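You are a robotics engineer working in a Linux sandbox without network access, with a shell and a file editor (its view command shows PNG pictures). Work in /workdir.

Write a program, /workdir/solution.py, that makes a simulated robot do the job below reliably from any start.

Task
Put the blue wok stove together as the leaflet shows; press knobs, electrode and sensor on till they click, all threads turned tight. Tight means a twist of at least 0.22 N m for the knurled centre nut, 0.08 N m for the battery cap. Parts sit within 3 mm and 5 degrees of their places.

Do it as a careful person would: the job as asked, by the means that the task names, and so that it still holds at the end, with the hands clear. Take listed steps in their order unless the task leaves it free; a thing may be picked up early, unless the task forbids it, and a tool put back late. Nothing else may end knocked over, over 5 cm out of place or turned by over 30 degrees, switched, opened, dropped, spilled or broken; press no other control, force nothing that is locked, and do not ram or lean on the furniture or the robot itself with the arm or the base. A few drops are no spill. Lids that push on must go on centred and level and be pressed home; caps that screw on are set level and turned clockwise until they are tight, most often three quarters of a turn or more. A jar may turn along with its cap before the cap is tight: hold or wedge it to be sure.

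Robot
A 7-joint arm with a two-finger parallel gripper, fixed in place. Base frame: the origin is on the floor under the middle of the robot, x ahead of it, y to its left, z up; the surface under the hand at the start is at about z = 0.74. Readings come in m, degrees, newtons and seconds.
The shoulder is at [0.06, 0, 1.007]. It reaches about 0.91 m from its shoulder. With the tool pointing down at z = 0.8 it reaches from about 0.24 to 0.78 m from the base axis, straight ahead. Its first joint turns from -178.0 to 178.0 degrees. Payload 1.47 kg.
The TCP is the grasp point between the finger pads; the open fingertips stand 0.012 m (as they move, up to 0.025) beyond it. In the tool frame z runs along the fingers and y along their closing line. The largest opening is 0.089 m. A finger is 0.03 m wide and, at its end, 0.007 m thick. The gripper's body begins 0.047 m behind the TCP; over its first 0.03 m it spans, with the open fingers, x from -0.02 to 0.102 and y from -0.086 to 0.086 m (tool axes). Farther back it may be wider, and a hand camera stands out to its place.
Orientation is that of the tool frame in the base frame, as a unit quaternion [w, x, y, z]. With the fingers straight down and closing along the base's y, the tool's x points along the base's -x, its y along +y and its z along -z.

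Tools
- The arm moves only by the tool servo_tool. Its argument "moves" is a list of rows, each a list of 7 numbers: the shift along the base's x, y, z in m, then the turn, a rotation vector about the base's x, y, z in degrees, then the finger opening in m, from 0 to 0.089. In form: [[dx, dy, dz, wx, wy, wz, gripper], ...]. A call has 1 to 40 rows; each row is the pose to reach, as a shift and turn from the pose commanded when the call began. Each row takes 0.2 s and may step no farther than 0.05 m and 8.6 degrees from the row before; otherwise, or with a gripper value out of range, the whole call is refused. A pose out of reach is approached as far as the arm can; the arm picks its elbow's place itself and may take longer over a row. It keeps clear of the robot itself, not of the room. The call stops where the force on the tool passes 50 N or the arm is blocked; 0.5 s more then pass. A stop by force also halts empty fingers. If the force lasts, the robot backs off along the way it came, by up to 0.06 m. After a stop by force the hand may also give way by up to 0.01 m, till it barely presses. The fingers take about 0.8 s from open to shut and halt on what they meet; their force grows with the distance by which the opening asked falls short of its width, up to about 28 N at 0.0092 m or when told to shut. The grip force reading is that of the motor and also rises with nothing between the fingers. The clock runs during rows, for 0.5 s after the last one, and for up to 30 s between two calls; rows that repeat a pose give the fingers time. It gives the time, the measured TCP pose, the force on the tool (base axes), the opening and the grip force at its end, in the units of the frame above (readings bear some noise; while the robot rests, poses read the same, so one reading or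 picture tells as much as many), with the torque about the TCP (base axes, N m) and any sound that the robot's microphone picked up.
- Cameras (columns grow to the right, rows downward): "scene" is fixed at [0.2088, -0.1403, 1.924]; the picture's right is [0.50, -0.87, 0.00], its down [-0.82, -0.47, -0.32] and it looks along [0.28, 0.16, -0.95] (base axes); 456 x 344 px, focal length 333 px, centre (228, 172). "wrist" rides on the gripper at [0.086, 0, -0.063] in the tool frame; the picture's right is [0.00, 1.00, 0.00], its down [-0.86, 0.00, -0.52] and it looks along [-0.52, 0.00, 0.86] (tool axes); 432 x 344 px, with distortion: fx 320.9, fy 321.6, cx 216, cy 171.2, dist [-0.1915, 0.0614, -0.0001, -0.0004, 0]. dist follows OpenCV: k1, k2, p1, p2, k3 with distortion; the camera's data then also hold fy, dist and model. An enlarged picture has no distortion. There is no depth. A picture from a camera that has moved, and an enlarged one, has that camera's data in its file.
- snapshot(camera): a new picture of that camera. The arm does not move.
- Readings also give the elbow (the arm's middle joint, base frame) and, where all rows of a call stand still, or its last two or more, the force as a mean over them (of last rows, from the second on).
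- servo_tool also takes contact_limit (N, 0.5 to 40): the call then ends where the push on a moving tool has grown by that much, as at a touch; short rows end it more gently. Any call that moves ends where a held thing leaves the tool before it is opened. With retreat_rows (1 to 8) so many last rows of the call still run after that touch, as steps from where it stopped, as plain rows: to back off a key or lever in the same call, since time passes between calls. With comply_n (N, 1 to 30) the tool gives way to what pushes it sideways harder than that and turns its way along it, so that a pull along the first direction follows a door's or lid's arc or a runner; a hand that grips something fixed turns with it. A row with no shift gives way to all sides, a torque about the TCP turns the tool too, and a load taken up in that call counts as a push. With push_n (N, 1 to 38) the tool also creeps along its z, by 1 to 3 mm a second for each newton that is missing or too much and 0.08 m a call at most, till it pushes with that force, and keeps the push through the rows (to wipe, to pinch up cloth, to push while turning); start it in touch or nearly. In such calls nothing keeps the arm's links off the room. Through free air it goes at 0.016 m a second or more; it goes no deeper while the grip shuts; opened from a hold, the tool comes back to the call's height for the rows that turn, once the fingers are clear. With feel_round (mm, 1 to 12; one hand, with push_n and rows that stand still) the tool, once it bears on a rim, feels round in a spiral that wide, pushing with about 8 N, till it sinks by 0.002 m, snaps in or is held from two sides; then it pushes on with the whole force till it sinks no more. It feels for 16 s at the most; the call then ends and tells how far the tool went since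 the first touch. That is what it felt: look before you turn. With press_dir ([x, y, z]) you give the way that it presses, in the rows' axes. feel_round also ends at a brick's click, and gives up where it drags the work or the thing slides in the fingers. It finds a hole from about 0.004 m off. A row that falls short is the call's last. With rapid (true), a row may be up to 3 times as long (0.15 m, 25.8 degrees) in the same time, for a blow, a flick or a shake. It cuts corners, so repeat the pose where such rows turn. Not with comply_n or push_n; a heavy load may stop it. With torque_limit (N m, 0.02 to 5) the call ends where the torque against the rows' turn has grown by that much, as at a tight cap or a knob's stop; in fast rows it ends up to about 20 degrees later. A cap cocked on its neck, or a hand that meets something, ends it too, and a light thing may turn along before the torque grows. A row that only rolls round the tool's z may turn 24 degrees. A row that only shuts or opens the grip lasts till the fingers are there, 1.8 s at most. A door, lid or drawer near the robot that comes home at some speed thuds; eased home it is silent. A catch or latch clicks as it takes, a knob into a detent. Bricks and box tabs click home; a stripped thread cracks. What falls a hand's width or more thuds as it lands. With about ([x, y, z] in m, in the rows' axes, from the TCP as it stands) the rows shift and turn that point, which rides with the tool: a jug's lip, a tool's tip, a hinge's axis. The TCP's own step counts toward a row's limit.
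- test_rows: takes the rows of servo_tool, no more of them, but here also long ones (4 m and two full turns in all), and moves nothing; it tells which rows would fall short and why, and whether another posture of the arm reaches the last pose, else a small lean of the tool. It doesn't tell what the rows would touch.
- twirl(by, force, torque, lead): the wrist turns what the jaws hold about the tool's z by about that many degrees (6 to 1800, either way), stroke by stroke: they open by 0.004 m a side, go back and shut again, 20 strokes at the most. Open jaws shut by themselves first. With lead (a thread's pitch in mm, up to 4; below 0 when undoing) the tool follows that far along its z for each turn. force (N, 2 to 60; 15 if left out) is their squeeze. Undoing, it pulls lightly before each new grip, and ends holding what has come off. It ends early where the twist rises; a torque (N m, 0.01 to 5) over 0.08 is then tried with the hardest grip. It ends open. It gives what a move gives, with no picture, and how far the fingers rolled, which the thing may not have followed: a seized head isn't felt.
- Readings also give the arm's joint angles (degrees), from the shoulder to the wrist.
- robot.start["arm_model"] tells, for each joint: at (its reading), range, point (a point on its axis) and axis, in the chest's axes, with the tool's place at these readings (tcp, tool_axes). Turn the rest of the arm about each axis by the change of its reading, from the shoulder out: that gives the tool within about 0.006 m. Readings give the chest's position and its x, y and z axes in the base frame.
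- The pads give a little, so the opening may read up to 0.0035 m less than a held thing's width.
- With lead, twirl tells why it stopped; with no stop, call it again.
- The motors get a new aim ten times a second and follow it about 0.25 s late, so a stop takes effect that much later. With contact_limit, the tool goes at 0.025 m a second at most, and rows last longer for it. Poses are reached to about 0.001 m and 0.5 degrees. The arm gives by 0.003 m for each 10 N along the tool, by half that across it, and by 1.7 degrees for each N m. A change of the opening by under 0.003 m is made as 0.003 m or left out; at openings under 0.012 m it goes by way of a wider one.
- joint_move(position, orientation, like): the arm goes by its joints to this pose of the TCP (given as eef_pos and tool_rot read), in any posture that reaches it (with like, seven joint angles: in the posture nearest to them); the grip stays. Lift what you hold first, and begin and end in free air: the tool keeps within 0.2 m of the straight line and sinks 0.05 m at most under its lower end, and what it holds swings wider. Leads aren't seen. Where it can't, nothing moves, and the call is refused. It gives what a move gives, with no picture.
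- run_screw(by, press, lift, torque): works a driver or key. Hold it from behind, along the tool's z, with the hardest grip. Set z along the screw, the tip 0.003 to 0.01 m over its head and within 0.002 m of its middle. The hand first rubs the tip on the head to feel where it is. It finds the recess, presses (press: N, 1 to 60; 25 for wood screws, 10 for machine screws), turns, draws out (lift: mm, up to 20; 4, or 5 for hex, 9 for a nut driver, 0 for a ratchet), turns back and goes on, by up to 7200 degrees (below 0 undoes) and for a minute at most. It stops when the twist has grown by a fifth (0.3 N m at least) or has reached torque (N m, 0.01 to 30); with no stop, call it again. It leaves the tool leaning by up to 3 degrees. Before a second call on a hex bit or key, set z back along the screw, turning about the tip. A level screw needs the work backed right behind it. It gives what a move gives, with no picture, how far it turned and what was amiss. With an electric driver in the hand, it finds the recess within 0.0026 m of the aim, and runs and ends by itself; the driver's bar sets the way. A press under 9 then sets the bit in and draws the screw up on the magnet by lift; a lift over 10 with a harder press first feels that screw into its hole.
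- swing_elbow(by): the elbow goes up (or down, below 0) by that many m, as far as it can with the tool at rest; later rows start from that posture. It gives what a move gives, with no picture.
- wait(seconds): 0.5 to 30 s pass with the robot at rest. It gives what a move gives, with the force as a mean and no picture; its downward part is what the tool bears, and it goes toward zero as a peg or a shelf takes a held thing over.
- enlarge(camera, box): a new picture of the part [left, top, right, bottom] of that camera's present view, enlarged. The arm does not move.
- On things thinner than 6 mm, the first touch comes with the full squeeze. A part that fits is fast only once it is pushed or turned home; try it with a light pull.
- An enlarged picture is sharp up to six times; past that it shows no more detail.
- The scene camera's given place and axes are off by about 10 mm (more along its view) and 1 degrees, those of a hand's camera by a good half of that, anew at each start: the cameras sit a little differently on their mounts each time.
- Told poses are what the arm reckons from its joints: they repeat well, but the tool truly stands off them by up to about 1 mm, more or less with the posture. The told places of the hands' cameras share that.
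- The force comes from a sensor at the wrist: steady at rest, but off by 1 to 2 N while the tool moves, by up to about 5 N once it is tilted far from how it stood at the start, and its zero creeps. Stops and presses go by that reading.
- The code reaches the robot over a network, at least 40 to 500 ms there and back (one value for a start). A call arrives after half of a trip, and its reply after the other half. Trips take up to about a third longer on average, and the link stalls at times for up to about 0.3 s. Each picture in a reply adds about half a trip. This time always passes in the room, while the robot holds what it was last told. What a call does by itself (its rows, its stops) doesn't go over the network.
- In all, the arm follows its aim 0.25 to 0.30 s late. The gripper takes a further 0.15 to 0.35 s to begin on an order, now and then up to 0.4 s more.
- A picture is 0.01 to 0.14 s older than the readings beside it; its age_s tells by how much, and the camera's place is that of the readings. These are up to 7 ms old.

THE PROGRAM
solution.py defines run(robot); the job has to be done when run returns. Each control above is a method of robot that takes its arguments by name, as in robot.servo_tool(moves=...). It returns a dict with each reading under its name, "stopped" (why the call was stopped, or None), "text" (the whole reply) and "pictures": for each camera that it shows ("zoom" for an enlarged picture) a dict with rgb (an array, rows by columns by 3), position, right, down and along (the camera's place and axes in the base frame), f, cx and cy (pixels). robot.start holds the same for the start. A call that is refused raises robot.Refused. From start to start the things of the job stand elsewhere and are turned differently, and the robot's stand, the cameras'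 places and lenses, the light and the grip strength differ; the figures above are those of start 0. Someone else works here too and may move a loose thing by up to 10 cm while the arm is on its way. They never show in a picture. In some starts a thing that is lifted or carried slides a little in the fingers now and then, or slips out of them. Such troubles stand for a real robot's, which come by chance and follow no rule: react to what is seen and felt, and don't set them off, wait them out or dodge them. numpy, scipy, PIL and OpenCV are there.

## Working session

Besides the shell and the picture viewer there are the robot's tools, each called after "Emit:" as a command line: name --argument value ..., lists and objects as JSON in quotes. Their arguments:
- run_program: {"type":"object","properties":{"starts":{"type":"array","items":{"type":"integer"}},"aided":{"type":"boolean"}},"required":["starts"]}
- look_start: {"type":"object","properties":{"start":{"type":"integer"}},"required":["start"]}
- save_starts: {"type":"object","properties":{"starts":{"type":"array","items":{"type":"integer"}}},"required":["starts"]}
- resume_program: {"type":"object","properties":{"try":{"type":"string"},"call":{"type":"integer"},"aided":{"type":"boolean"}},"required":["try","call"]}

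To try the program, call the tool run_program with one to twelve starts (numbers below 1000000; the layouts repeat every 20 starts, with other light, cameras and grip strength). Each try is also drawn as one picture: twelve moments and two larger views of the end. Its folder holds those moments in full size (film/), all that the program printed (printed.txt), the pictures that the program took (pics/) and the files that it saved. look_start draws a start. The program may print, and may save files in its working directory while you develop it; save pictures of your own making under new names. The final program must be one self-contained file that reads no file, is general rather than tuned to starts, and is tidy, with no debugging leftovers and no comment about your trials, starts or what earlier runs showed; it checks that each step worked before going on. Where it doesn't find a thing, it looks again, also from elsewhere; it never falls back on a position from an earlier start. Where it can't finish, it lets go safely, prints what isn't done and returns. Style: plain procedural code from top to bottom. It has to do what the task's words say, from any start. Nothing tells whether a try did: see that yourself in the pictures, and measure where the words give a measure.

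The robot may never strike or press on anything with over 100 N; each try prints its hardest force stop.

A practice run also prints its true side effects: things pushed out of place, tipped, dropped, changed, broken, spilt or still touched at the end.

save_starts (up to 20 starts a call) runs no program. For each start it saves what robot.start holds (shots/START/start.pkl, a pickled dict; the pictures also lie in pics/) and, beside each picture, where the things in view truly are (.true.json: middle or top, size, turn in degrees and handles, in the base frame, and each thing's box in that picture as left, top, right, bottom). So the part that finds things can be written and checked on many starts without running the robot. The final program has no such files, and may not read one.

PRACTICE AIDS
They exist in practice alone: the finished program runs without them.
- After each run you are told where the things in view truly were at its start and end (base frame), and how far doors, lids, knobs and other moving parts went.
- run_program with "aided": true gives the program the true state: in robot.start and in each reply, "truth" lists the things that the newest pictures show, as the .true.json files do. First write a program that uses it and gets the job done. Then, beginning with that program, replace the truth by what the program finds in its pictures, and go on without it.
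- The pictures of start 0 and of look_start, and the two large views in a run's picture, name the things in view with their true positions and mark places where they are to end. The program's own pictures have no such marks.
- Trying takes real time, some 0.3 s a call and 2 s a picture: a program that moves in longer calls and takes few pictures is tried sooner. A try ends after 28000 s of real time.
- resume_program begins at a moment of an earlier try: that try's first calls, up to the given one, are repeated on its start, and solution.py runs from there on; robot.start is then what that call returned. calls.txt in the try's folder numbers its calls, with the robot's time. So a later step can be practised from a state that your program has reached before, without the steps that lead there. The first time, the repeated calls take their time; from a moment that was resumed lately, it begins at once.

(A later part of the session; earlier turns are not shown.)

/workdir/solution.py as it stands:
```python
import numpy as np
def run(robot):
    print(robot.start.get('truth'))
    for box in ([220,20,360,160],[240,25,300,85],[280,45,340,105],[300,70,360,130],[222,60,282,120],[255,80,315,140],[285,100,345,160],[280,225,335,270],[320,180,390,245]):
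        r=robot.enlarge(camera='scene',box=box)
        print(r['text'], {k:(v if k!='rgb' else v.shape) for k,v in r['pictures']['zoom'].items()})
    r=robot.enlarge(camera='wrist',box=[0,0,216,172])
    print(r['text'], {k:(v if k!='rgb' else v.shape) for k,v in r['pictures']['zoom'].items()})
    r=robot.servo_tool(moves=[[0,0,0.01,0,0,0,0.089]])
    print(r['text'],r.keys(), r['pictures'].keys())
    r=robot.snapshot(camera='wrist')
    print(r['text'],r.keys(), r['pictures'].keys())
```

View /workdir/tmp/a.png

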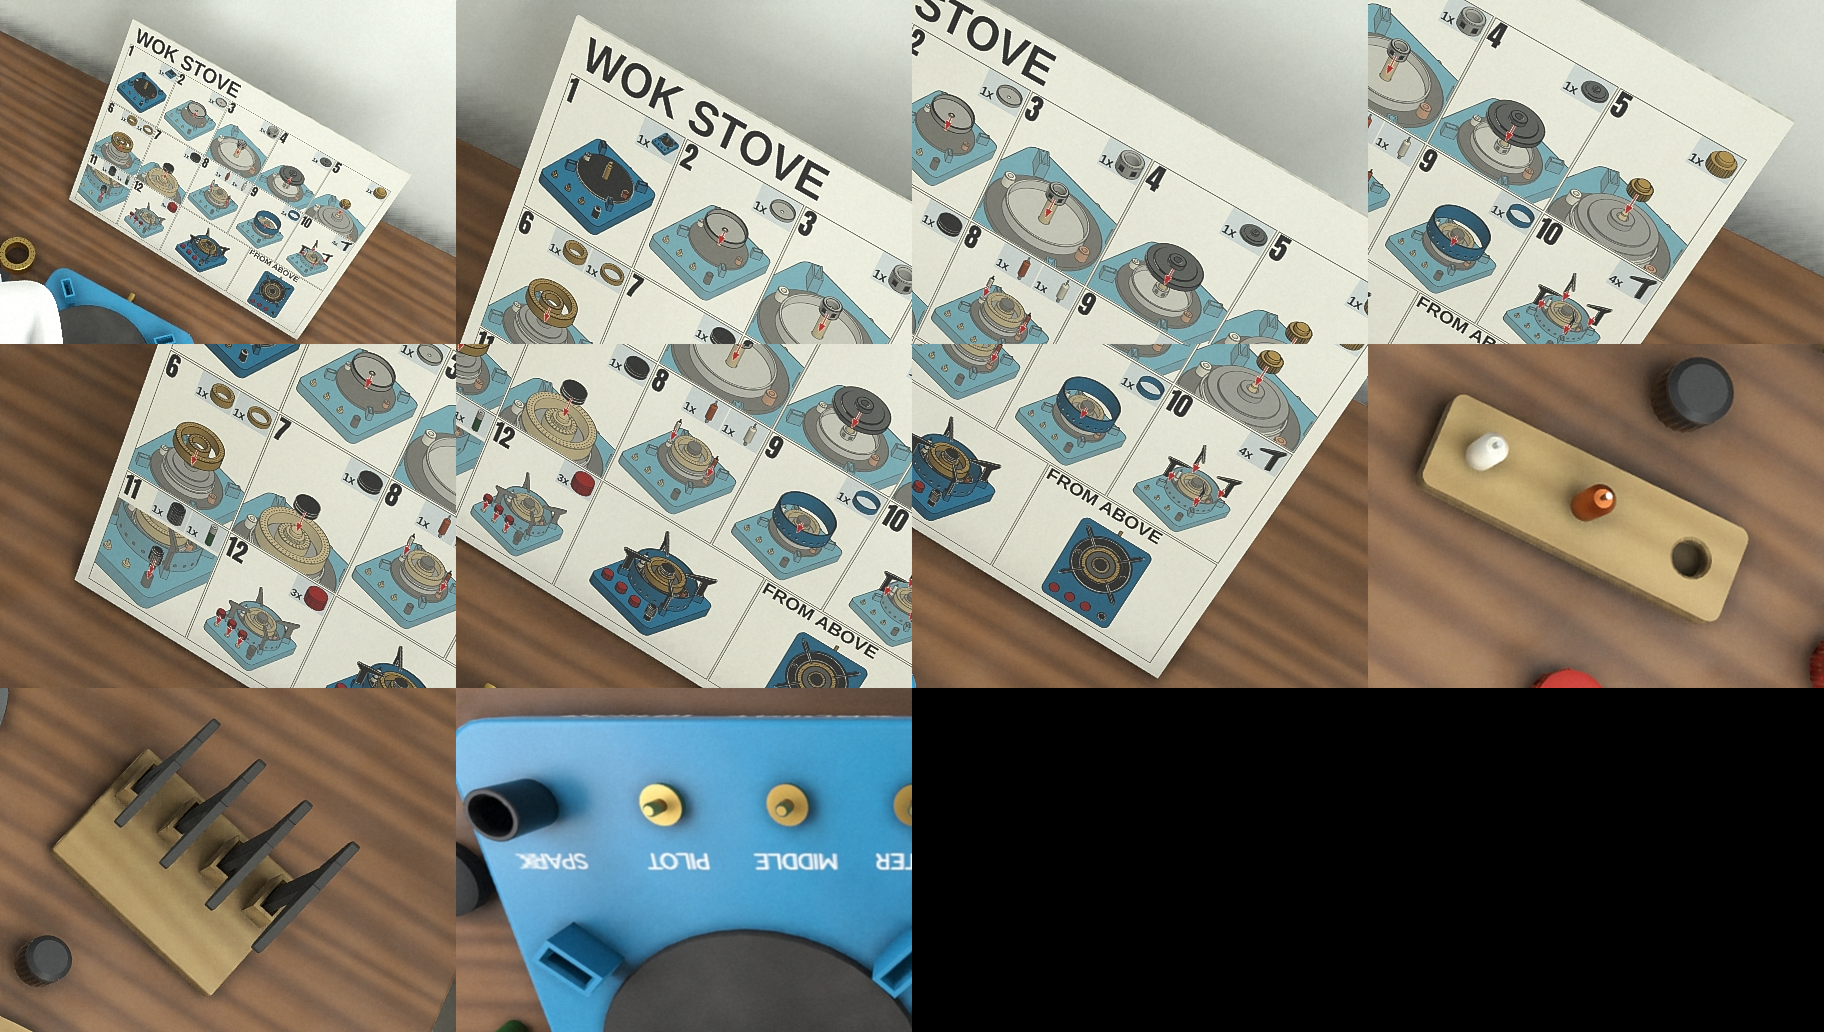

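```bash
cd /workdir; head -c 3000 runs/002_start0/printed.txt; mkdir -p dev; cat > dev/lib0.py <<'E'
import numpy as np, pickle
from scipy.spatial.transform import Rotation as Rot
CAM_P=np.array([0.086,0,-0.063])
_a=np.radians(31.16)
CAM_R=np.array([[0,1,0],[-np.cos(_a),0,-np.sin(_a)],[-np.sin(_a),0,np.cos(_a)]]).T
S={}
def qR(q): return Rot.from_quat([q[1],q[2],q[3],q[0]]).as_matrix()
def Rq(R):
    q=Rot.from_matrix(R).as_quat(); return [float(q[3]),float(q[0]),float(q[1]),float(q[2])]
def Rz(d): return Rot.from_euler('z',d,degrees=True).as_matrix()
def Ry(d): return Rot.from_euler('y',d,degrees=True).as_matrix()
def down(yaw,pitch=0): return Rz(yaw)@Ry(pitch)@np.diag([-1.,1,-1])
def note(r):
    if 'eef_pos' in r:
        S['r']=r; S['p']=np.array(r['eef_pos']); S['R']=qR(r['tool_rot'])
    return r
def init(robot):
    S['robot']=robot; note(robot.start); S['g']=0.089; S['log']=[]
def go(p,R=None,g=None,step=0.04,**kw):
    robot=S['robot']
    if R is None: R=S['R']
    if g is not None: S['g']=g
    d=np.array(p)-S['p']; w=Rot.from_matrix(R@S['R'].T).as_rotvec(degrees=True)
    n=int(max(1,np.ceil(np.linalg.norm(d)/step),np.ceil(np.linalg.norm(w)/8)))
    rows=[[*map(float,d*k/n),*map(float,w*k/n),S['g']] for k in range(1,n+1)]
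    r=note(robot.servo_tool(moves=rows,**kw))
    e=np.linalg.norm(S['p']-p)
    print('go',np.round(p,4),'err',np.round((S['p']-p)*1000,1),np.round(Rot.from_matrix(R@S['R'].T).as_rotvec(degrees=True),2),r['stopped'],r['joint angles'],r['ft_force'])
    return r
def view(target,dist,yaw,elev):
    # camera looks at target from dist, heading yaw, elev deg below horizontal
    R=down(yaw,elev-(90-31.16))
    al=R@CAM_R[:,2]
    p=np.array(target)-al*dist-R@CAM_P
    return p,R
def shot(name,zoom=None,c=(216,171.2)):
    robot=S['robot']
    if zoom is None: r=robot.snapshot(camera='wrist'); pic=r['pictures']['wrist']
    else:
        w,h=216/zoom,172/zoom
        r=robot.enlarge(camera='wrist',box=[c[0]-w,c[1]-h,c[0]+w,c[1]+h]); pic=r['pictures']['zoom']
    S['log'].append(dict(name=name,pic=pic,p=S['p'].copy(),R=S['R'].copy(),truth=r.get('truth'),width=S['r']['width']))
    return pic
def dump(n='log.pkl'): pickle.dump(S['log'],open(n,'wb'))
E
cat dev/lib0.py > solution.py; cat >> solution.py <<'E'
def run(robot):
    init(robot)
    go([0.45,0.05,1.1],down(0))
    go(*view([0.9,0.05,0.88],0.42,0,35))
    shot('leaf')
    for y in range(4):
        for x in range(5):
            shot('leaf',5,(43+x*86,43+y*75))
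    dump()
E
```

```text
[{'name': 'wok stove body', 'centre': [0.534, 0.03, 0.792], 'size': [0.24, 0.328, 0.103], 'yaw': -90.0, 'tilt': 0, 'foot_top_z': [0.74, 0.843]}, {'name': 'drip pan', 'centre': [0.425, 0.277, 0.749], 'size': [0.132, 0.132, 0.018], 'yaw': -9.0, 'tilt': 0, 'foot_top_z': [0.74, 0.758]}, {'name': 'air collar', 'centre': [0.546, 0.216, 0.749], 'size': [0.03, 0.03, 0.018], 'yaw': -117.0, 'tilt': 0, 'foot_top_z': [0.74, 0.758]}, {'name': 'burner body', 'centre': [0.652, -0.185, 0.754], 'size': [0.122, 0.122, 0.028], 'yaw': -91.0, 'tilt': 0, 'foot_top_z': [0.74, 0.768]}, {'name': 'large flame ring', 'centre': [0.417, 0.441, 0.753], 'size': [0.122, 0.122, 0.026], 'yaw': 102.0, 'tilt': 0, 'foot_top_z': [0.74, 0.766]}, {'name': 'small flame ring', 'centre': [0.668, 0.218, 0.75], 'size': [0.056, 0.056, 0.02], 'yaw': -83.0, 'tilt': 0, 'foot_top_z': [0.74, 0.76]}, {'name': 'burner cap', 'centre': [0.45, -0.138, 0.748], 'size': [0.042, 0.042, 0.016], 'yaw': 16.0, 'tilt': 0, 'foot_top_z': [0.74, 0.756]}, {'name': 'wind shield', 'centre': [0.689, 0.395, 0.77], 'size': [0.195, 0.195, 0.06], 'yaw': 23.0, 'tilt': 0, 'foot_top_z': [0.74, 0.8]}, {'name': 'igniter battery', 'centre': [0.553, -0.138, 0.765], 'size': [0.014, 0.014, 0.05], 'yaw': -33.0, 'tilt': 0, 'foot_top_z': [0.74, 0.79]}, {'name': 'pan support', 'centre': [0.644, -0.34, 0.803], 'size': [0.088, 0.006, 0.103], 'yaw': -15.0, 'tilt': 0, 'foot_top_z': [0.752, 0.855]}, {'name': 'pan support', 'centre': [0.635, -0.375, 0.803], 'size': [0.088, 0.006, 0.103], 'yaw': -15.0, 'tilt': 0, 'foot_top_z': [0.752, 0.855]}, {'name': 'pan support', 'centre': [0.625, -0.409, 0.803], 'size': [0.088, 0.006, 0.103], 'yaw': -15.0, 'tilt': 0, 'foot_top_z': [0.752, 0.855]}, {'name': 'pan support', 'centre': [0.616, -0.444, 0.803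], 'size': [0.088, 0.006, 0.103], 'yaw': -15.0, 'tilt': 0, 'foot_top_z': [0.752, 0.855]}, {'name': 'knurled centre nut', 'centre': [0.543, -0.247, 0.75], 'size': [0.034, 0.034, 0.021], 'yaw': -177.0, 'tilt': 0, 'foot_top_z': [0.74, 0.761]}, {'name': 'battery cap', 'centre': [0.523, -0.339, 0.757], 'size': [0.03, 0.03, 0.034], 'yaw': 107.0, 'tilt': 0, 'foot_top_z': [0.74, 0.774]}, {'name': 'valve knob', 'centre': [0.346, -0.223, 0.751], 'size': [0.034, 0.034, 0.022], 'yaw': 158.0, 'tilt': 0, 'foot_top_z': [0.74, 0.762]}]
2.46 times; it has an f, cx and cy of its own {'position': array([ 0.2088, -0.1403,  1.924 ]), 'right': array([ 0.5012, -0.8653,  0.    ]), 'down': array([-0.8192, -0.4745, -0.3221]), 'along': array([ 0.2787,  0.1615, -0.9467]), 'f': 818.5, 'cx': 75.7, 'cy': 373.5, 'age_s': 0.109, 'rgb': (344, 456, 3)}
5.73 times; it has an f, cx and cy of its own {'position': array([ 0.2088, -0.1403,  1.924 ]), 'right': array([ 0.5012, -0.8653,  0.    ]), 'down': array([-0.8192, -0.4745, -0.3221]), 'along': array([ 0.2787,  0.1615, -0.9467]), 'f': 1909.8, 'cx': -12.8, 'cy': 842.8, 'age_s': 0.125, 'rgb': (344, 456, 3)}
5.73 times; it has an f, cx and cy of its own {'position': array([ 0.2088, -0.1403,  1.9
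```

Emit:
run_program --starts '[0]' --aided true

```text
start 0: the program crashed; ended at 5 s after 4 calls; force stops 0; side effects: none; picture: runs/003_start0/film.png
truly, at the start (base frame, m): wok stove body middle [0.534, 0.03, 0.792], turned -90.0 degrees; drip pan middle [0.425, 0.277, 0.749], turned -9.0 degrees; air collar middle [0.546, 0.216, 0.749], turned -117.0 degrees; burner body middle [0.652, -0.185, 0.754], turned -91.0 degrees; large flame ring middle [0.417, 0.441, 0.753], turned 102.0 degrees; small flame ring middle [0.668, 0.218, 0.75], turned -83.0 degrees; burner cap middle [0.45, -0.138, 0.748], turned 16.0 degrees; wind shield middle [0.689, 0.395, 0.77], turned 23.0 degrees; igniter battery middle [0.553, -0.138, 0.765], turned -33.0 degrees; pan support middle [0.644, -0.34, 0.803], turned -15.0 degrees; pan support middle [0.635, -0.375, 0.803], turned -15.0 degrees; pan support middle [0.625, -0.409, 0.803], turned -15.0 degrees; pan support middle [0.616, -0.444, 0.803], turned -15.0 degrees; knurled centre nut middle [0.543, -0.247, 0.75], turned -177.0 degrees; battery cap middle [0.523, -0.339, 0.757], turned 107.0 degrees; valve knob middle [0.346, -0.223, 0.751], turned 158.0 degrees
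truly, at the end (base frame, m): wok stove body middle [0.534, 0.03, 0.792], turned -90.0 degrees; drip pan middle [0.425, 0.277, 0.749], turned -9.0 degrees; air collar middle [0.546, 0.216, 0.749], turned -117.0 degrees; burner body middle [0.652, -0.185, 0.754], turned -91.0 degrees; large flame ring middle [0.417, 0.441, 0.753], turned 102.0 degrees; small flame ring middle [0.668, 0.218, 0.75], turned -83.0 degrees; burner cap middle [0.45, -0.138, 0.748], turned 16.0 degrees; wind shield middle [0.689, 0.395, 0.77], turned 23.0 degrees; pan support middle [0.644, -0.34, 0.803], turned -15.0 degrees; pan support middle [0.635, -0.375, 0.803], turned -15.0 degrees; pan support middle [0.625, -0.409, 0.803], turned -15.0 degrees; pan support middle [0.616, -0.444, 0.803], turned -15.0 degrees; knurled centre nut middle [0.543, -0.247, 0.75], turned -177.0 degrees; battery cap middle [0.523, -0.339, 0.757], turned 107.0 degrees; valve knob middle [0.346, -0.223, 0.751], turned 158.0 degrees; valve knob middle [0.452, -0.453, 0.751], turned 56.0 degrees
go [0.45 0.05 1.1 ] err [-0.1  0.4 -0.5] [-0.11  0.11 -0.11] None [78.4, -32.6, -52.0, 110.6, -25.1, 90.7, -149.2] [-0.2, 0.4, -0.2]
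go [0.6601 0.05   1.098 ] err [ 0.5 -1.2  0.2] [ 0.14 -0.07 -0.09] None [117.8, -22.1, -99.4, 95.3, -31.9, 59.6, -155.7] [0.2, -0.1, 0.2]
Traceback (most recent call last):
  File "solution.py", line 52, in run
    shot('leaf',5,(43+x*86,43+y*75))
    ~~~~^^^^^^^^^^^^^^^^^^^^^^^^^^^^
  File "solution.py", line 41, in shot
    r=robot.enlarge(camera='wrist',box=[c[0]-w,c[1]-h,c[0]+w,c[1]+h]); pic=r['pictures']['zoom']
Refused: -0.20000000000000284 is not a number from 0 to 432
```

```bash
cd /workdir; sed -i 's/        w,h=216\/zoom,172\/zoom/        w,h=216\/zoom,172\/zoom; c=(float(np.clip(c[0],w+.01,431.99-w)),float(np.clip(c[1],h+.01,343.99-h)))/' dev/lib0.py solution.py; grep -n "w,h=" solution.py
```

```text
40:        w,h=216/zoom,172/zoom; c=(float(np.clip(c[0],w+.01,431.99-w)),float(np.clip(c[1],h+.01,343.99-h)))
```

View /workdir/runs/003_start0/film.png

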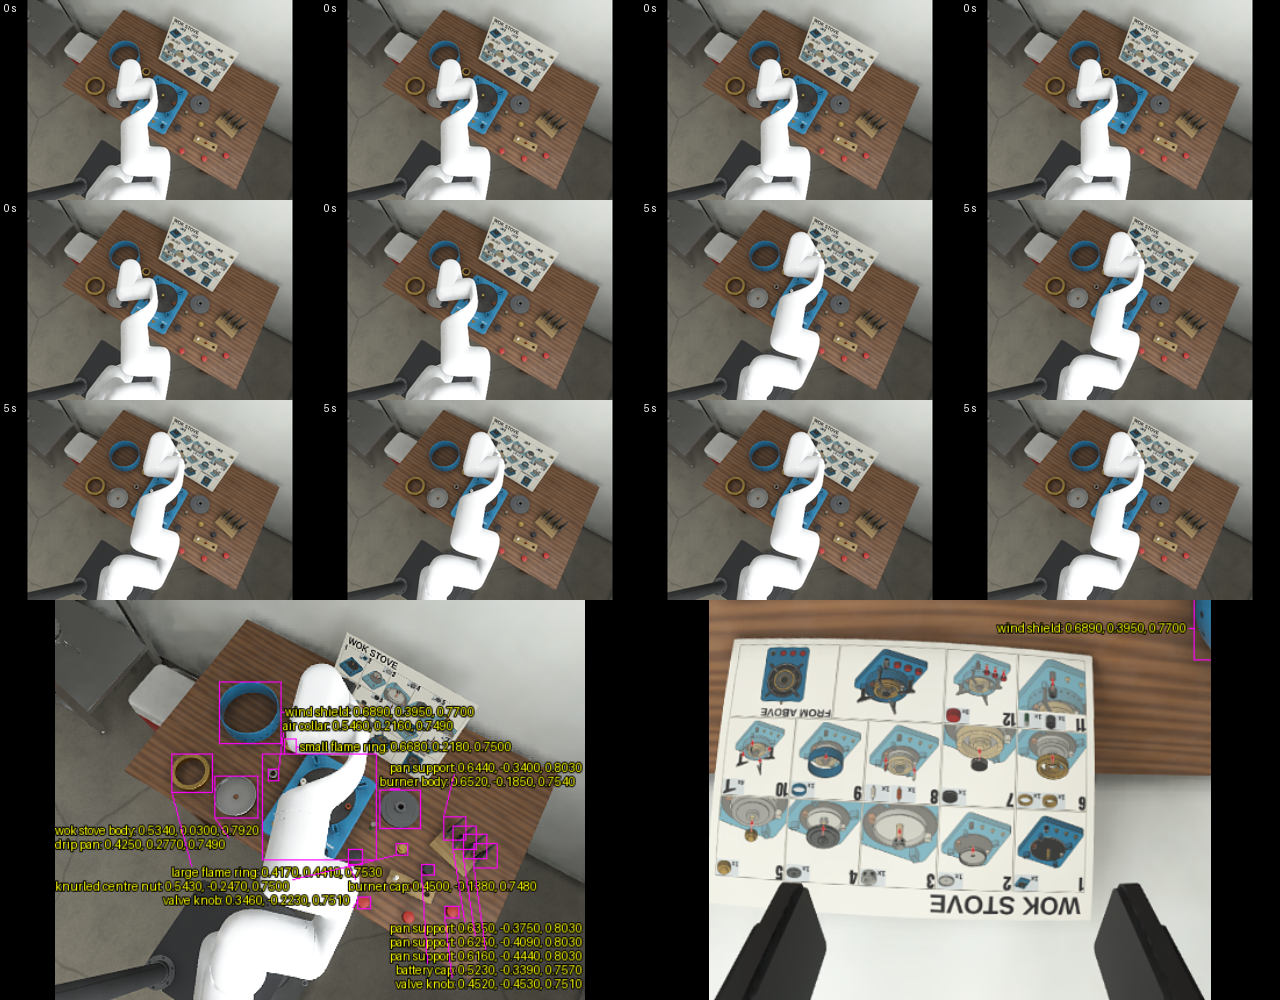

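```bash
cd /workdir; cat dev/lib0.py > solution.py; cat >> solution.py <<'E'
def run(robot):
    init(robot)
    go([0.45,0.05,1.1],down(0))
    go(*view([0.9,0.05,0.88],0.42,0,35))
    shot('leaf')
    for c in [(362,215),(290,215),(222,212),(155,210),(90,205),(30,205),(300,140),(235,140),(170,138),(105,135),(45,133),(298,75),(240,72),(160,68),(65,62)]:
        shot('leaf',5,c)
    dump()
E
```

```text
(no output)
```

Emit:
run_program --starts '[0]' --aided true

```text
start 0: the program ran to its end; ended at 13 s after 18 calls; force stops 0; side effects: none; picture: runs/004_start0/film.png
truly, at the start (base frame, m): wok stove body middle [0.534, 0.03, 0.792], turned -90.0 degrees; drip pan middle [0.425, 0.277, 0.749], turned -9.0 degrees; air collar middle [0.546, 0.216, 0.749], turned -117.0 degrees; burner body middle [0.652, -0.185, 0.754], turned -91.0 degrees; large flame ring middle [0.417, 0.441, 0.753], turned 102.0 degrees; small flame ring middle [0.668, 0.218, 0.75], turned -83.0 degrees; burner cap middle [0.45, -0.138, 0.748], turned 16.0 degrees; wind shield middle [0.689, 0.395, 0.77], turned 23.0 degrees; igniter battery middle [0.553, -0.138, 0.765], turned -33.0 degrees; pan support middle [0.644, -0.34, 0.803], turned -15.0 degrees; pan support middle [0.635, -0.375, 0.803], turned -15.0 degrees; pan support middle [0.625, -0.409, 0.803], turned -15.0 degrees; pan support middle [0.616, -0.444, 0.803], turned -15.0 degrees; knurled centre nut middle [0.543, -0.247, 0.75], turned -177.0 degrees; battery cap middle [0.523, -0.339, 0.757], turned 107.0 degrees; valve knob middle [0.346, -0.223, 0.751], turned 158.0 degrees
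truly, at the end (base frame, m): wok stove body middle [0.534, 0.03, 0.792], turned -90.0 degrees; drip pan middle [0.425, 0.277, 0.749], turned -9.0 degrees; air collar middle [0.546, 0.216, 0.749], turned -117.0 degrees; burner body middle [0.652, -0.185, 0.754], turned -91.0 degrees; large flame ring middle [0.417, 0.441, 0.753], turned 102.0 degrees; small flame ring middle [0.668, 0.218, 0.75], turned -83.0 degrees; burner cap middle [0.45, -0.138, 0.748], turned 16.0 degrees; wind shield middle [0.689, 0.395, 0.77], turned 23.0 degrees; pan support middle [0.644, -0.34, 0.803], turned -15.0 degrees; pan support middle [0.635, -0.375, 0.803], turned -15.0 degrees; pan support middle [0.625, -0.409, 0.803], turned -15.0 degrees; pan support middle [0.616, -0.444, 0.803], turned -15.0 degrees; knurled centre nut middle [0.543, -0.247, 0.75], turned -177.0 degrees; battery cap middle [0.523, -0.339, 0.757], turned 107.0 degrees; valve knob middle [0.346, -0.223, 0.751], turned 158.0 degrees; valve knob middle [0.452, -0.453, 0.751], turned 56.0 degrees
go [0.45 0.05 1.1 ] err [-0.1  0.4 -0.5] [-0.11  0.11 -0.11] None [78.4, -32.6, -52.0, 110.6, -25.1, 90.7, -149.2] [-0.2, 0.4, -0.2]
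go [0.6601 0.05   1.098 ] err [ 0.5 -1.2  0.2] [ 0.14 -0.07 -0.09] None [117.8, -22.1, -99.4, 95.3, -31.9, 59.6, -155.7] [0.2, -0.1, 0.2]
```

```bash
cd /workdir; ls runs/004_start0; cat > dev/mont.py <<'E'
import sys,pickle,cv2,numpy as np
# usage: mont.py log.pkl out.png cols scale rot idx...
log=pickle.load(open(sys.argv[1],'rb')); cols=int(sys.argv[3]); sc=float(sys.argv[4]); rot=int(sys.argv[5])
idx=[]
for a in sys.argv[6:]:
    if '-' in a: i,j=a.split('-'); idx+=list(range(int(i),min(int(j)+1,len(log))))
    else: idx.append(int(a))
ims=[]
for i in idx:
    im=log[i]['pic']['rgb'][:,:,::-1]
    if rot: im=im[::-1,::-1]
    im=cv2.resize(np.ascontiguousarray(im),(int(432*sc),int(344*sc)),interpolation=cv2.INTER_CUBIC)
    cv2.putText(im,f"{i} {log[i]['name']}",(3,15),0,0.5,(0,255,255),1)
    ims.append(im)
while len(ims)%cols: ims.append(ims[0]*0)
cv2.imwrite(sys.argv[2],np.vstack([np.hstack(ims[i:i+cols]) for i in range(0,len(ims),cols)]))
E
python3 dev/mont.py runs/004_start0/log.pkl tmp/a.png 3 1.5 1 1-6; python3 dev/mont.py runs/004_start0/log.pkl tmp/b.png 3 1.5 1 7-15
```

```text
calls.txt
film
film.png
log.pkl
pics
printed.txt
solution.py
```

View /workdir/tmp/a.png

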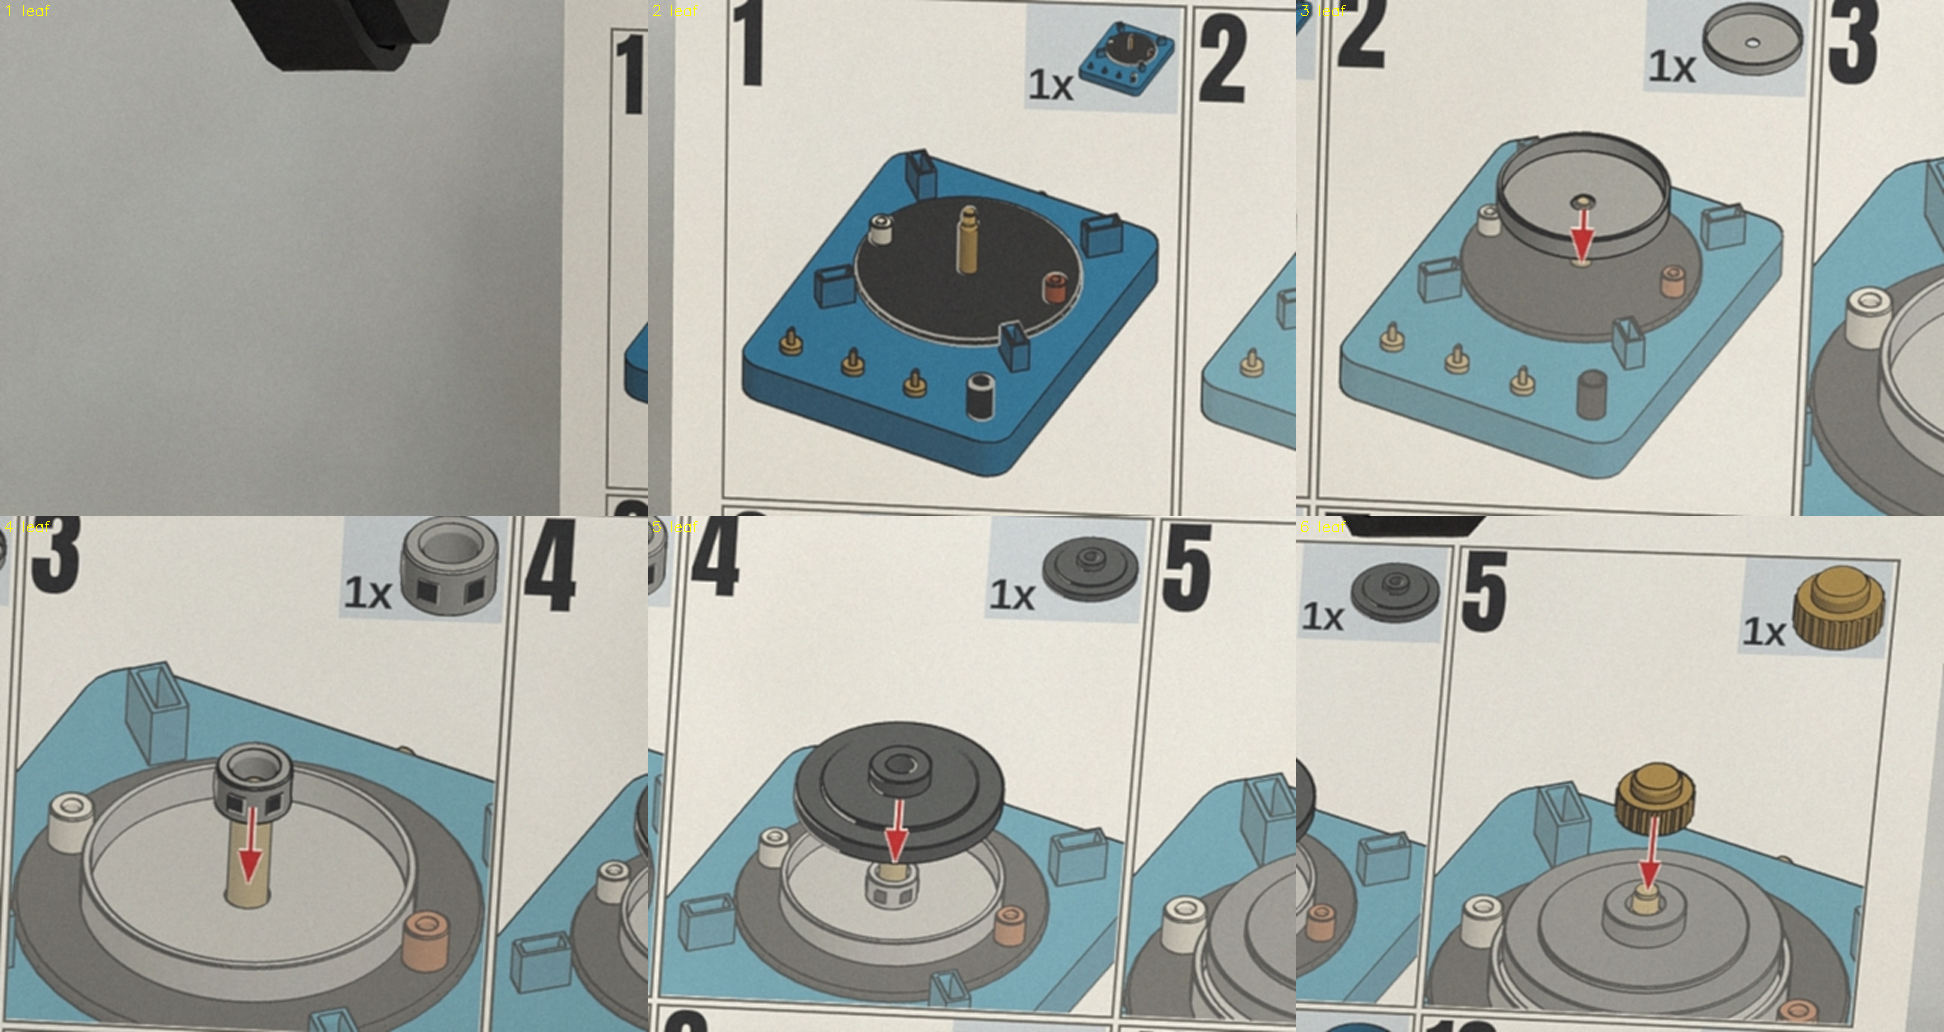

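View /workdir/tmp/b.png

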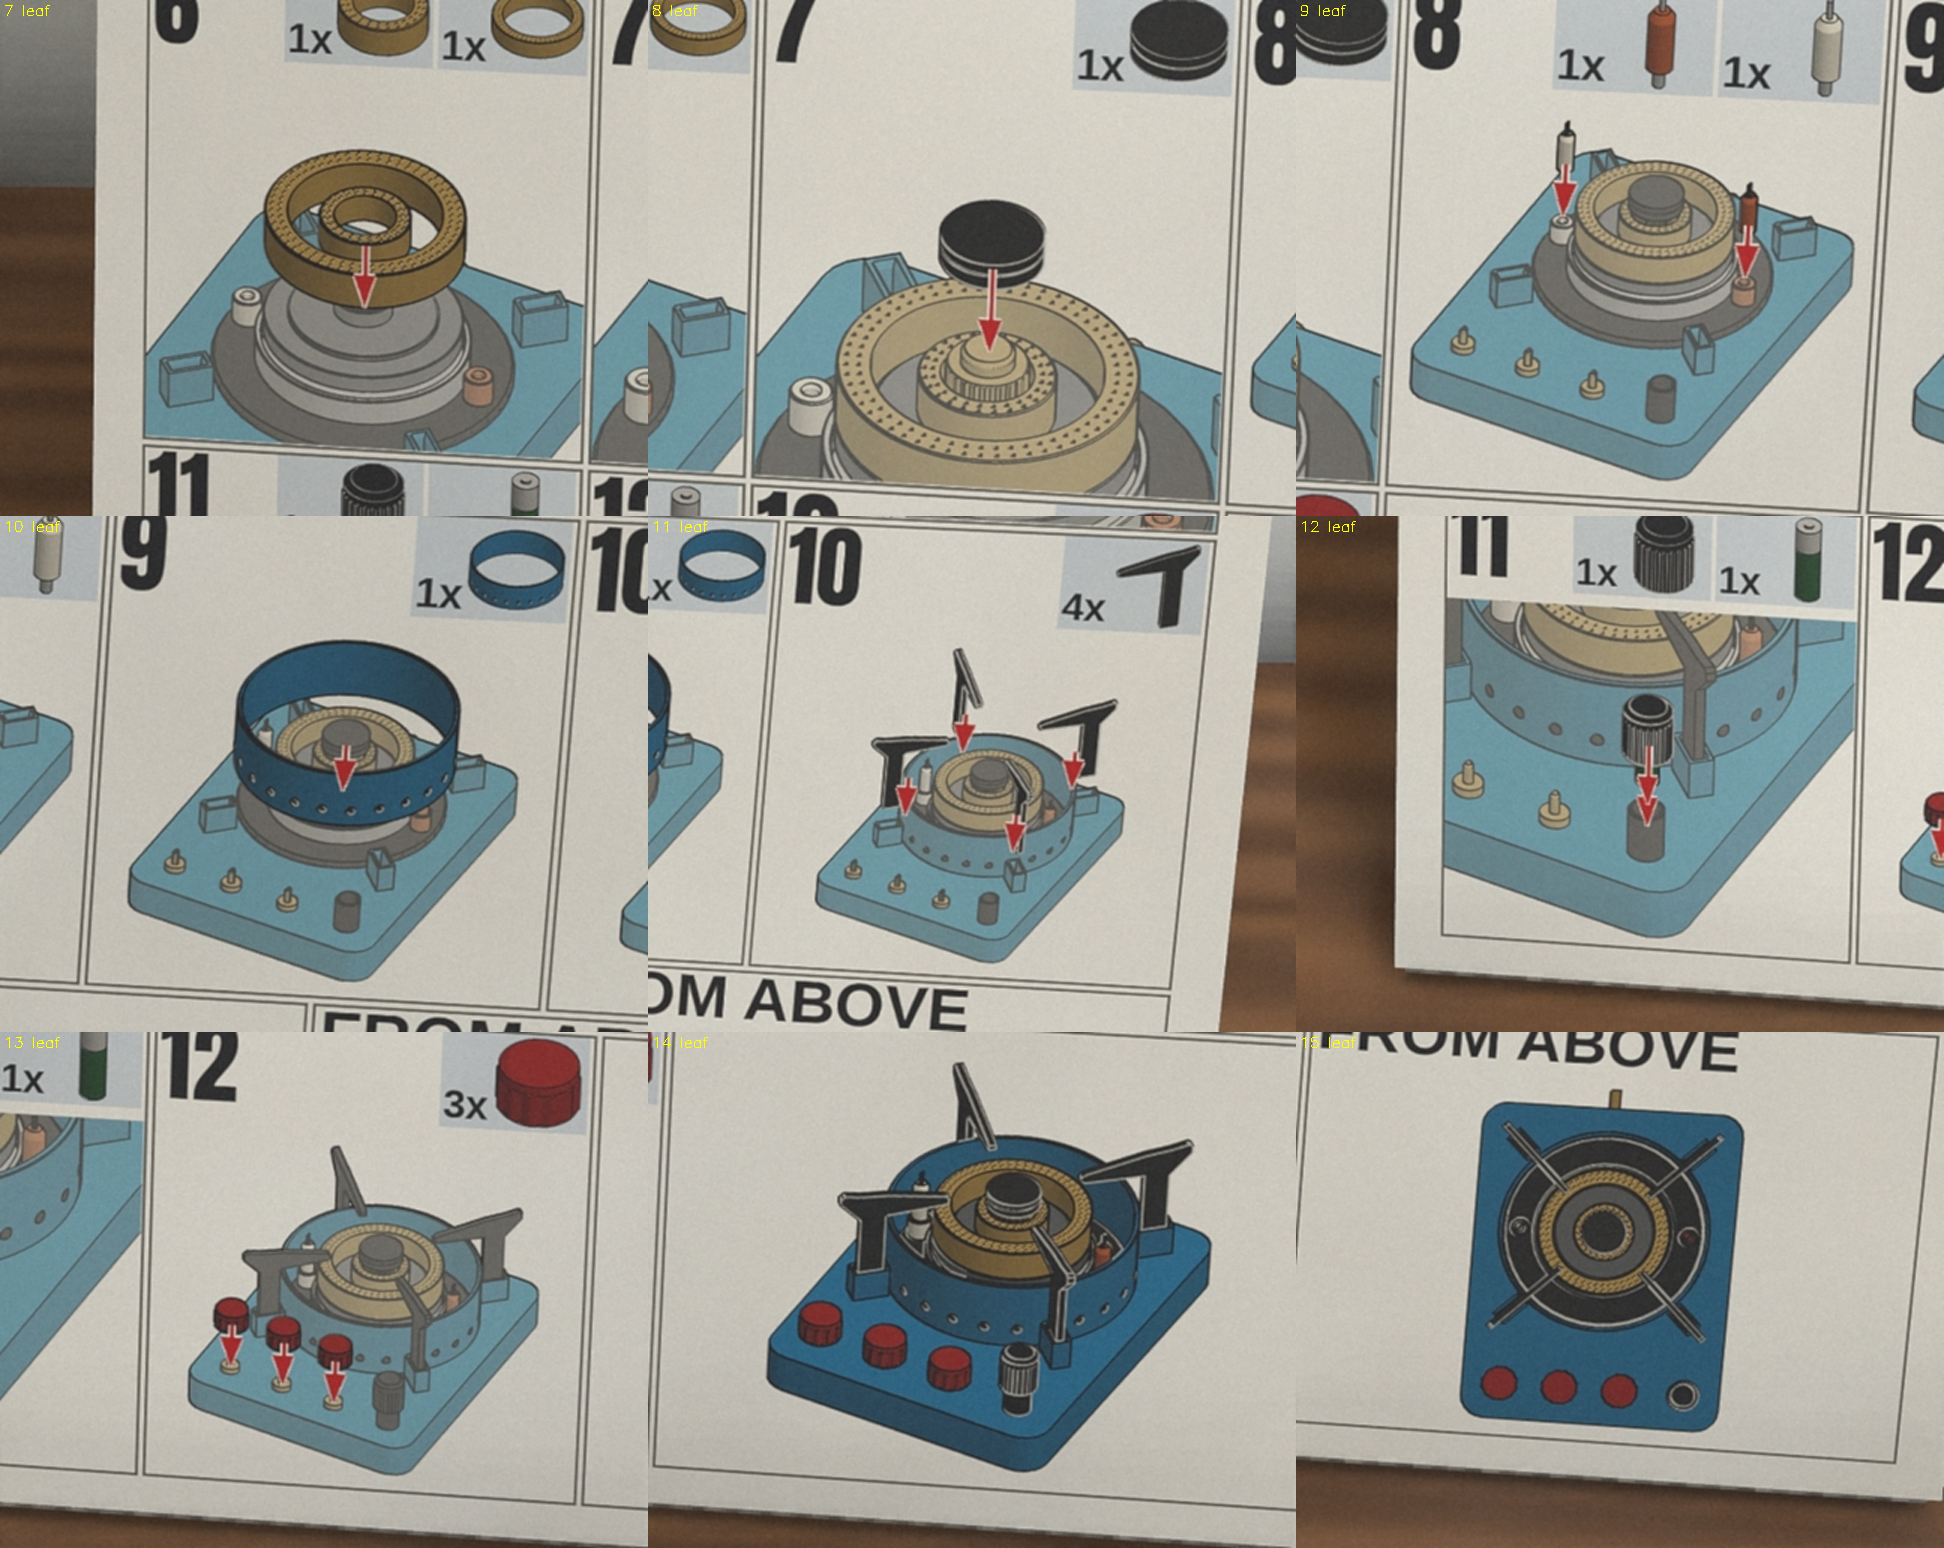

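```bash
cd /workdir; cat dev/lib0.py > solution.py; cat >> solution.py <<'E'
def proj(P):
    R=S['R']@CAM_R; c=S['p']+S['R']@CAM_P; v=R.T@(np.array(P)-c)
    x=v[:2]/v[2]; r2=x@x; x=x*(1-0.1915*r2+0.0614*r2*r2)
    return (216+320.9*x[0],171.2+321.6*x[1])
def run(robot):
    init(robot)
    go([0.45,0.05,1.05],down(0))
    shot('fing',3,(70,290)); shot('fing',3,(360,290))
    go(S['p'],g=0.03); go(S['p'],g=0.03); shot('fing30'); shot('fing30',3,(216,280))
    go(S['p'],g=0.0);go(S['p'],g=0.0); shot('fing0'); shot('fing0',3,(216,280))
    go(S['p'],g=0.089);go(S['p'],g=0.089)
    c=np.array([0.52,0.03,0.78])
    F={'stud':(0.565,0.03,0.82),'white':(0.565,0.108,0.79),'orange':(0.565,-0.048,0.79),'tube':(0.405,-0.055,0.80),'v1':(0.405,0.0,0.785),'v3':(0.405,0.115,0.785),'s1':(0.48,-0.05,0.79),'s2':(0.48,0.115,0.79),'s3':(0.645,0.115,0.79),'s4':(0.645,-0.05,0.79)}
    for yaw,el,d in [(0,85,0.36),(0,58.84,0.36),(70,58.84,0.36),(140,58.84,0.36),(210,58.84,0.36),(90,35,0.36)]:
        go(*view(c,d,yaw,el))
        shot('stove'); shot('stove1',1.05)
        for k,P in F.items(): shot(k,6,proj(P))
    dump()
E
```

```text
(no output)
```

Emit:
run_program --starts '[0]' --aided true

```text
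start 0: the program ran to its end; ended at 62 s after 91 calls; force stops 0; side effects: none; picture: runs/005_start0/film.png
truly, at the start (base frame, m): wok stove body middle [0.534, 0.03, 0.792], turned -90.0 degrees; drip pan middle [0.425, 0.277, 0.749], turned -9.0 degrees; air collar middle [0.546, 0.216, 0.749], turned -117.0 degrees; burner body middle [0.652, -0.185, 0.754], turned -91.0 degrees; large flame ring middle [0.417, 0.441, 0.753], turned 102.0 degrees; small flame ring middle [0.668, 0.218, 0.75], turned -83.0 degrees; burner cap middle [0.45, -0.138, 0.748], turned 16.0 degrees; wind shield middle [0.689, 0.395, 0.77], turned 23.0 degrees; igniter battery middle [0.553, -0.138, 0.765], turned -33.0 degrees; pan support middle [0.644, -0.34, 0.803], turned -15.0 degrees; pan support middle [0.635, -0.375, 0.803], turned -15.0 degrees; pan support middle [0.625, -0.409, 0.803], turned -15.0 degrees; pan support middle [0.616, -0.444, 0.803], turned -15.0 degrees; knurled centre nut middle [0.543, -0.247, 0.75], turned -177.0 degrees; battery cap middle [0.523, -0.339, 0.757], turned 107.0 degrees; valve knob middle [0.346, -0.223, 0.751], turned 158.0 degrees
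truly, at the end (base frame, m): wok stove body middle [0.534, 0.03, 0.792], turned -90.0 degrees; drip pan middle [0.425, 0.277, 0.749], turned -9.0 degrees; air collar middle [0.546, 0.216, 0.749], turned -117.0 degrees; burner body middle [0.652, -0.185, 0.754], turned -91.0 degrees; large flame ring middle [0.417, 0.441, 0.753], turned 102.0 degrees; small flame ring middle [0.668, 0.218, 0.75], turned -83.0 degrees; burner cap middle [0.45, -0.138, 0.748], turned 16.0 degrees; wind shield middle [0.689, 0.395, 0.77], turned 23.0 degrees; igniter battery middle [0.553, -0.138, 0.765], turned -33.0 degrees; pan support middle [0.644, -0.34, 0.803], turned -15.0 degrees; pan support middle [0.635, -0.375, 0.803], turned -15.0 degrees; pan support middle [0.625, -0.409, 0.803], turned -15.0 degrees; pan support middle [0.616, -0.444, 0.803], turned -15.0 degrees; knurled centre nut middle [0.543, -0.247, 0.75], turned -177.0 degrees; battery cap middle [0.523, -0.339, 0.757], turned 107.0 degrees; valve knob middle [0.346, -0.223, 0.751], turned 158.0 degrees
go [0.45 0.05 1.05] err [-0.4  0.1  0.1] [-0.11  0.11 -0.11] None [77.4, -34.3, -53.9, 119.1, -27.3, 83.5, -148.0] [-0.3, 0.4, -0.1]
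go [0.4496 0.0501 1.0501] err [ 0.1  0.  -0.4] [ 0.11 -0.11  0.11] None [77.5, -34.2, -54.0, 119.0, -27.2, 83.5, -147.9] [-0.3, 0.2, -0.2]
go [0.4497 0.0501 1.0497] err [0. 0. 0.] [0. 0. 0.] None [77.5, -34.2, -54.0, 119.0, -27.2, 83.5, -147.9] [-0.2, 0.3, 0.0]
go [0.4497 0.0501 1.0497] err [0. 0. 0.] [0. 0. 0.] None [77.5, -34.2, -54.0, 119.0, -27.2, 83.5, -147.9] [-0.2, 0.0, -0.2]
go [0.4497 0.0501 1.0497] err [0. 0. 0.] [0. 0. 0.] None [77.5, -34.2, -54.0, 119.0, -27.2, 83.5, -147.9] [-0.2, 0.0, -0.1]
go [0.4497 0.0501 1.0497] err [0. 0. 0.] [0. 0. 0.] None [77.5, -34.2, -54.0, 119.0, -27.2, 83.5, -147.9] [-0.2, 0.1, -0.3]
go [0.4497 0.0501 1.0497] err [0. 0. 0.] [0. 0. 0.] None [77.5, -34.2, -54.0, 119.0, -27.2, 83.5, -147.9] [-0.2, 0.2, -0.1]
go [0.538  0.03   1.0442] err [ 0.2 -0.6  0.8] [-0.31  0.03  0.19] None [143.2, -39.5, -114.3, 68.3, -24.9, 116.5, -156.1] [0.2, -0.2, -0.3]
go [0.4197 0.03   1.0251] err [-0.2  0.4 -0.2] [0.23 0.34 0.11] None [71.7, -41.8, -50.2, 128.1, -31.4, 82.7, -145.7] [-0.3, 0.0, 0.0]
go [ 0.4857 -0.0642  1.0251] err [-15.6  22.9  -1. ] [ 0.36 -0.31 16.92] None [134.6, -107.2, -28.5, 111.1, -86.3, 153.3, -175.3] [-0.3, 0.0, -0.2]
go [ 0.5968 -0.0345  1.0251] err [-126.7   -6.8   -1. ] [5.600e-01 6.000e-02 8.702e+01] None [134.6, -107.1, -28.5, 111.2, -86.3, 153.3, -175.2] [-0.1, 0.0, -0.1]
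go [0.6068 0.0801 1.0251] err [-136.7 -121.4   -1. ] [  0.54   0.48 157.02] None [134.6, -107.1, -28.5, 111.2, -86.3, 153.3, -175.2] [-0.1, 0.2, -0.2]
go [ 0.52   -0.1608  0.9636] err [-49.9 119.5  60.5] [23.49 -7.87 36.46] None [134.6, -107.1, -28.5, 111.2, -86.3, 153.3, -175.2] [0.1, 0.1, -0.2]
```

```bash
cd /workdir; python3 dev/mont.py runs/005_start0/log.pkl tmp/a.png 4 1.1 0 0-17; python3 dev/mont.py runs/005_start0/log.pkl tmp/b.png 4 1.1 0 18-29
```

```text
(no output)
```

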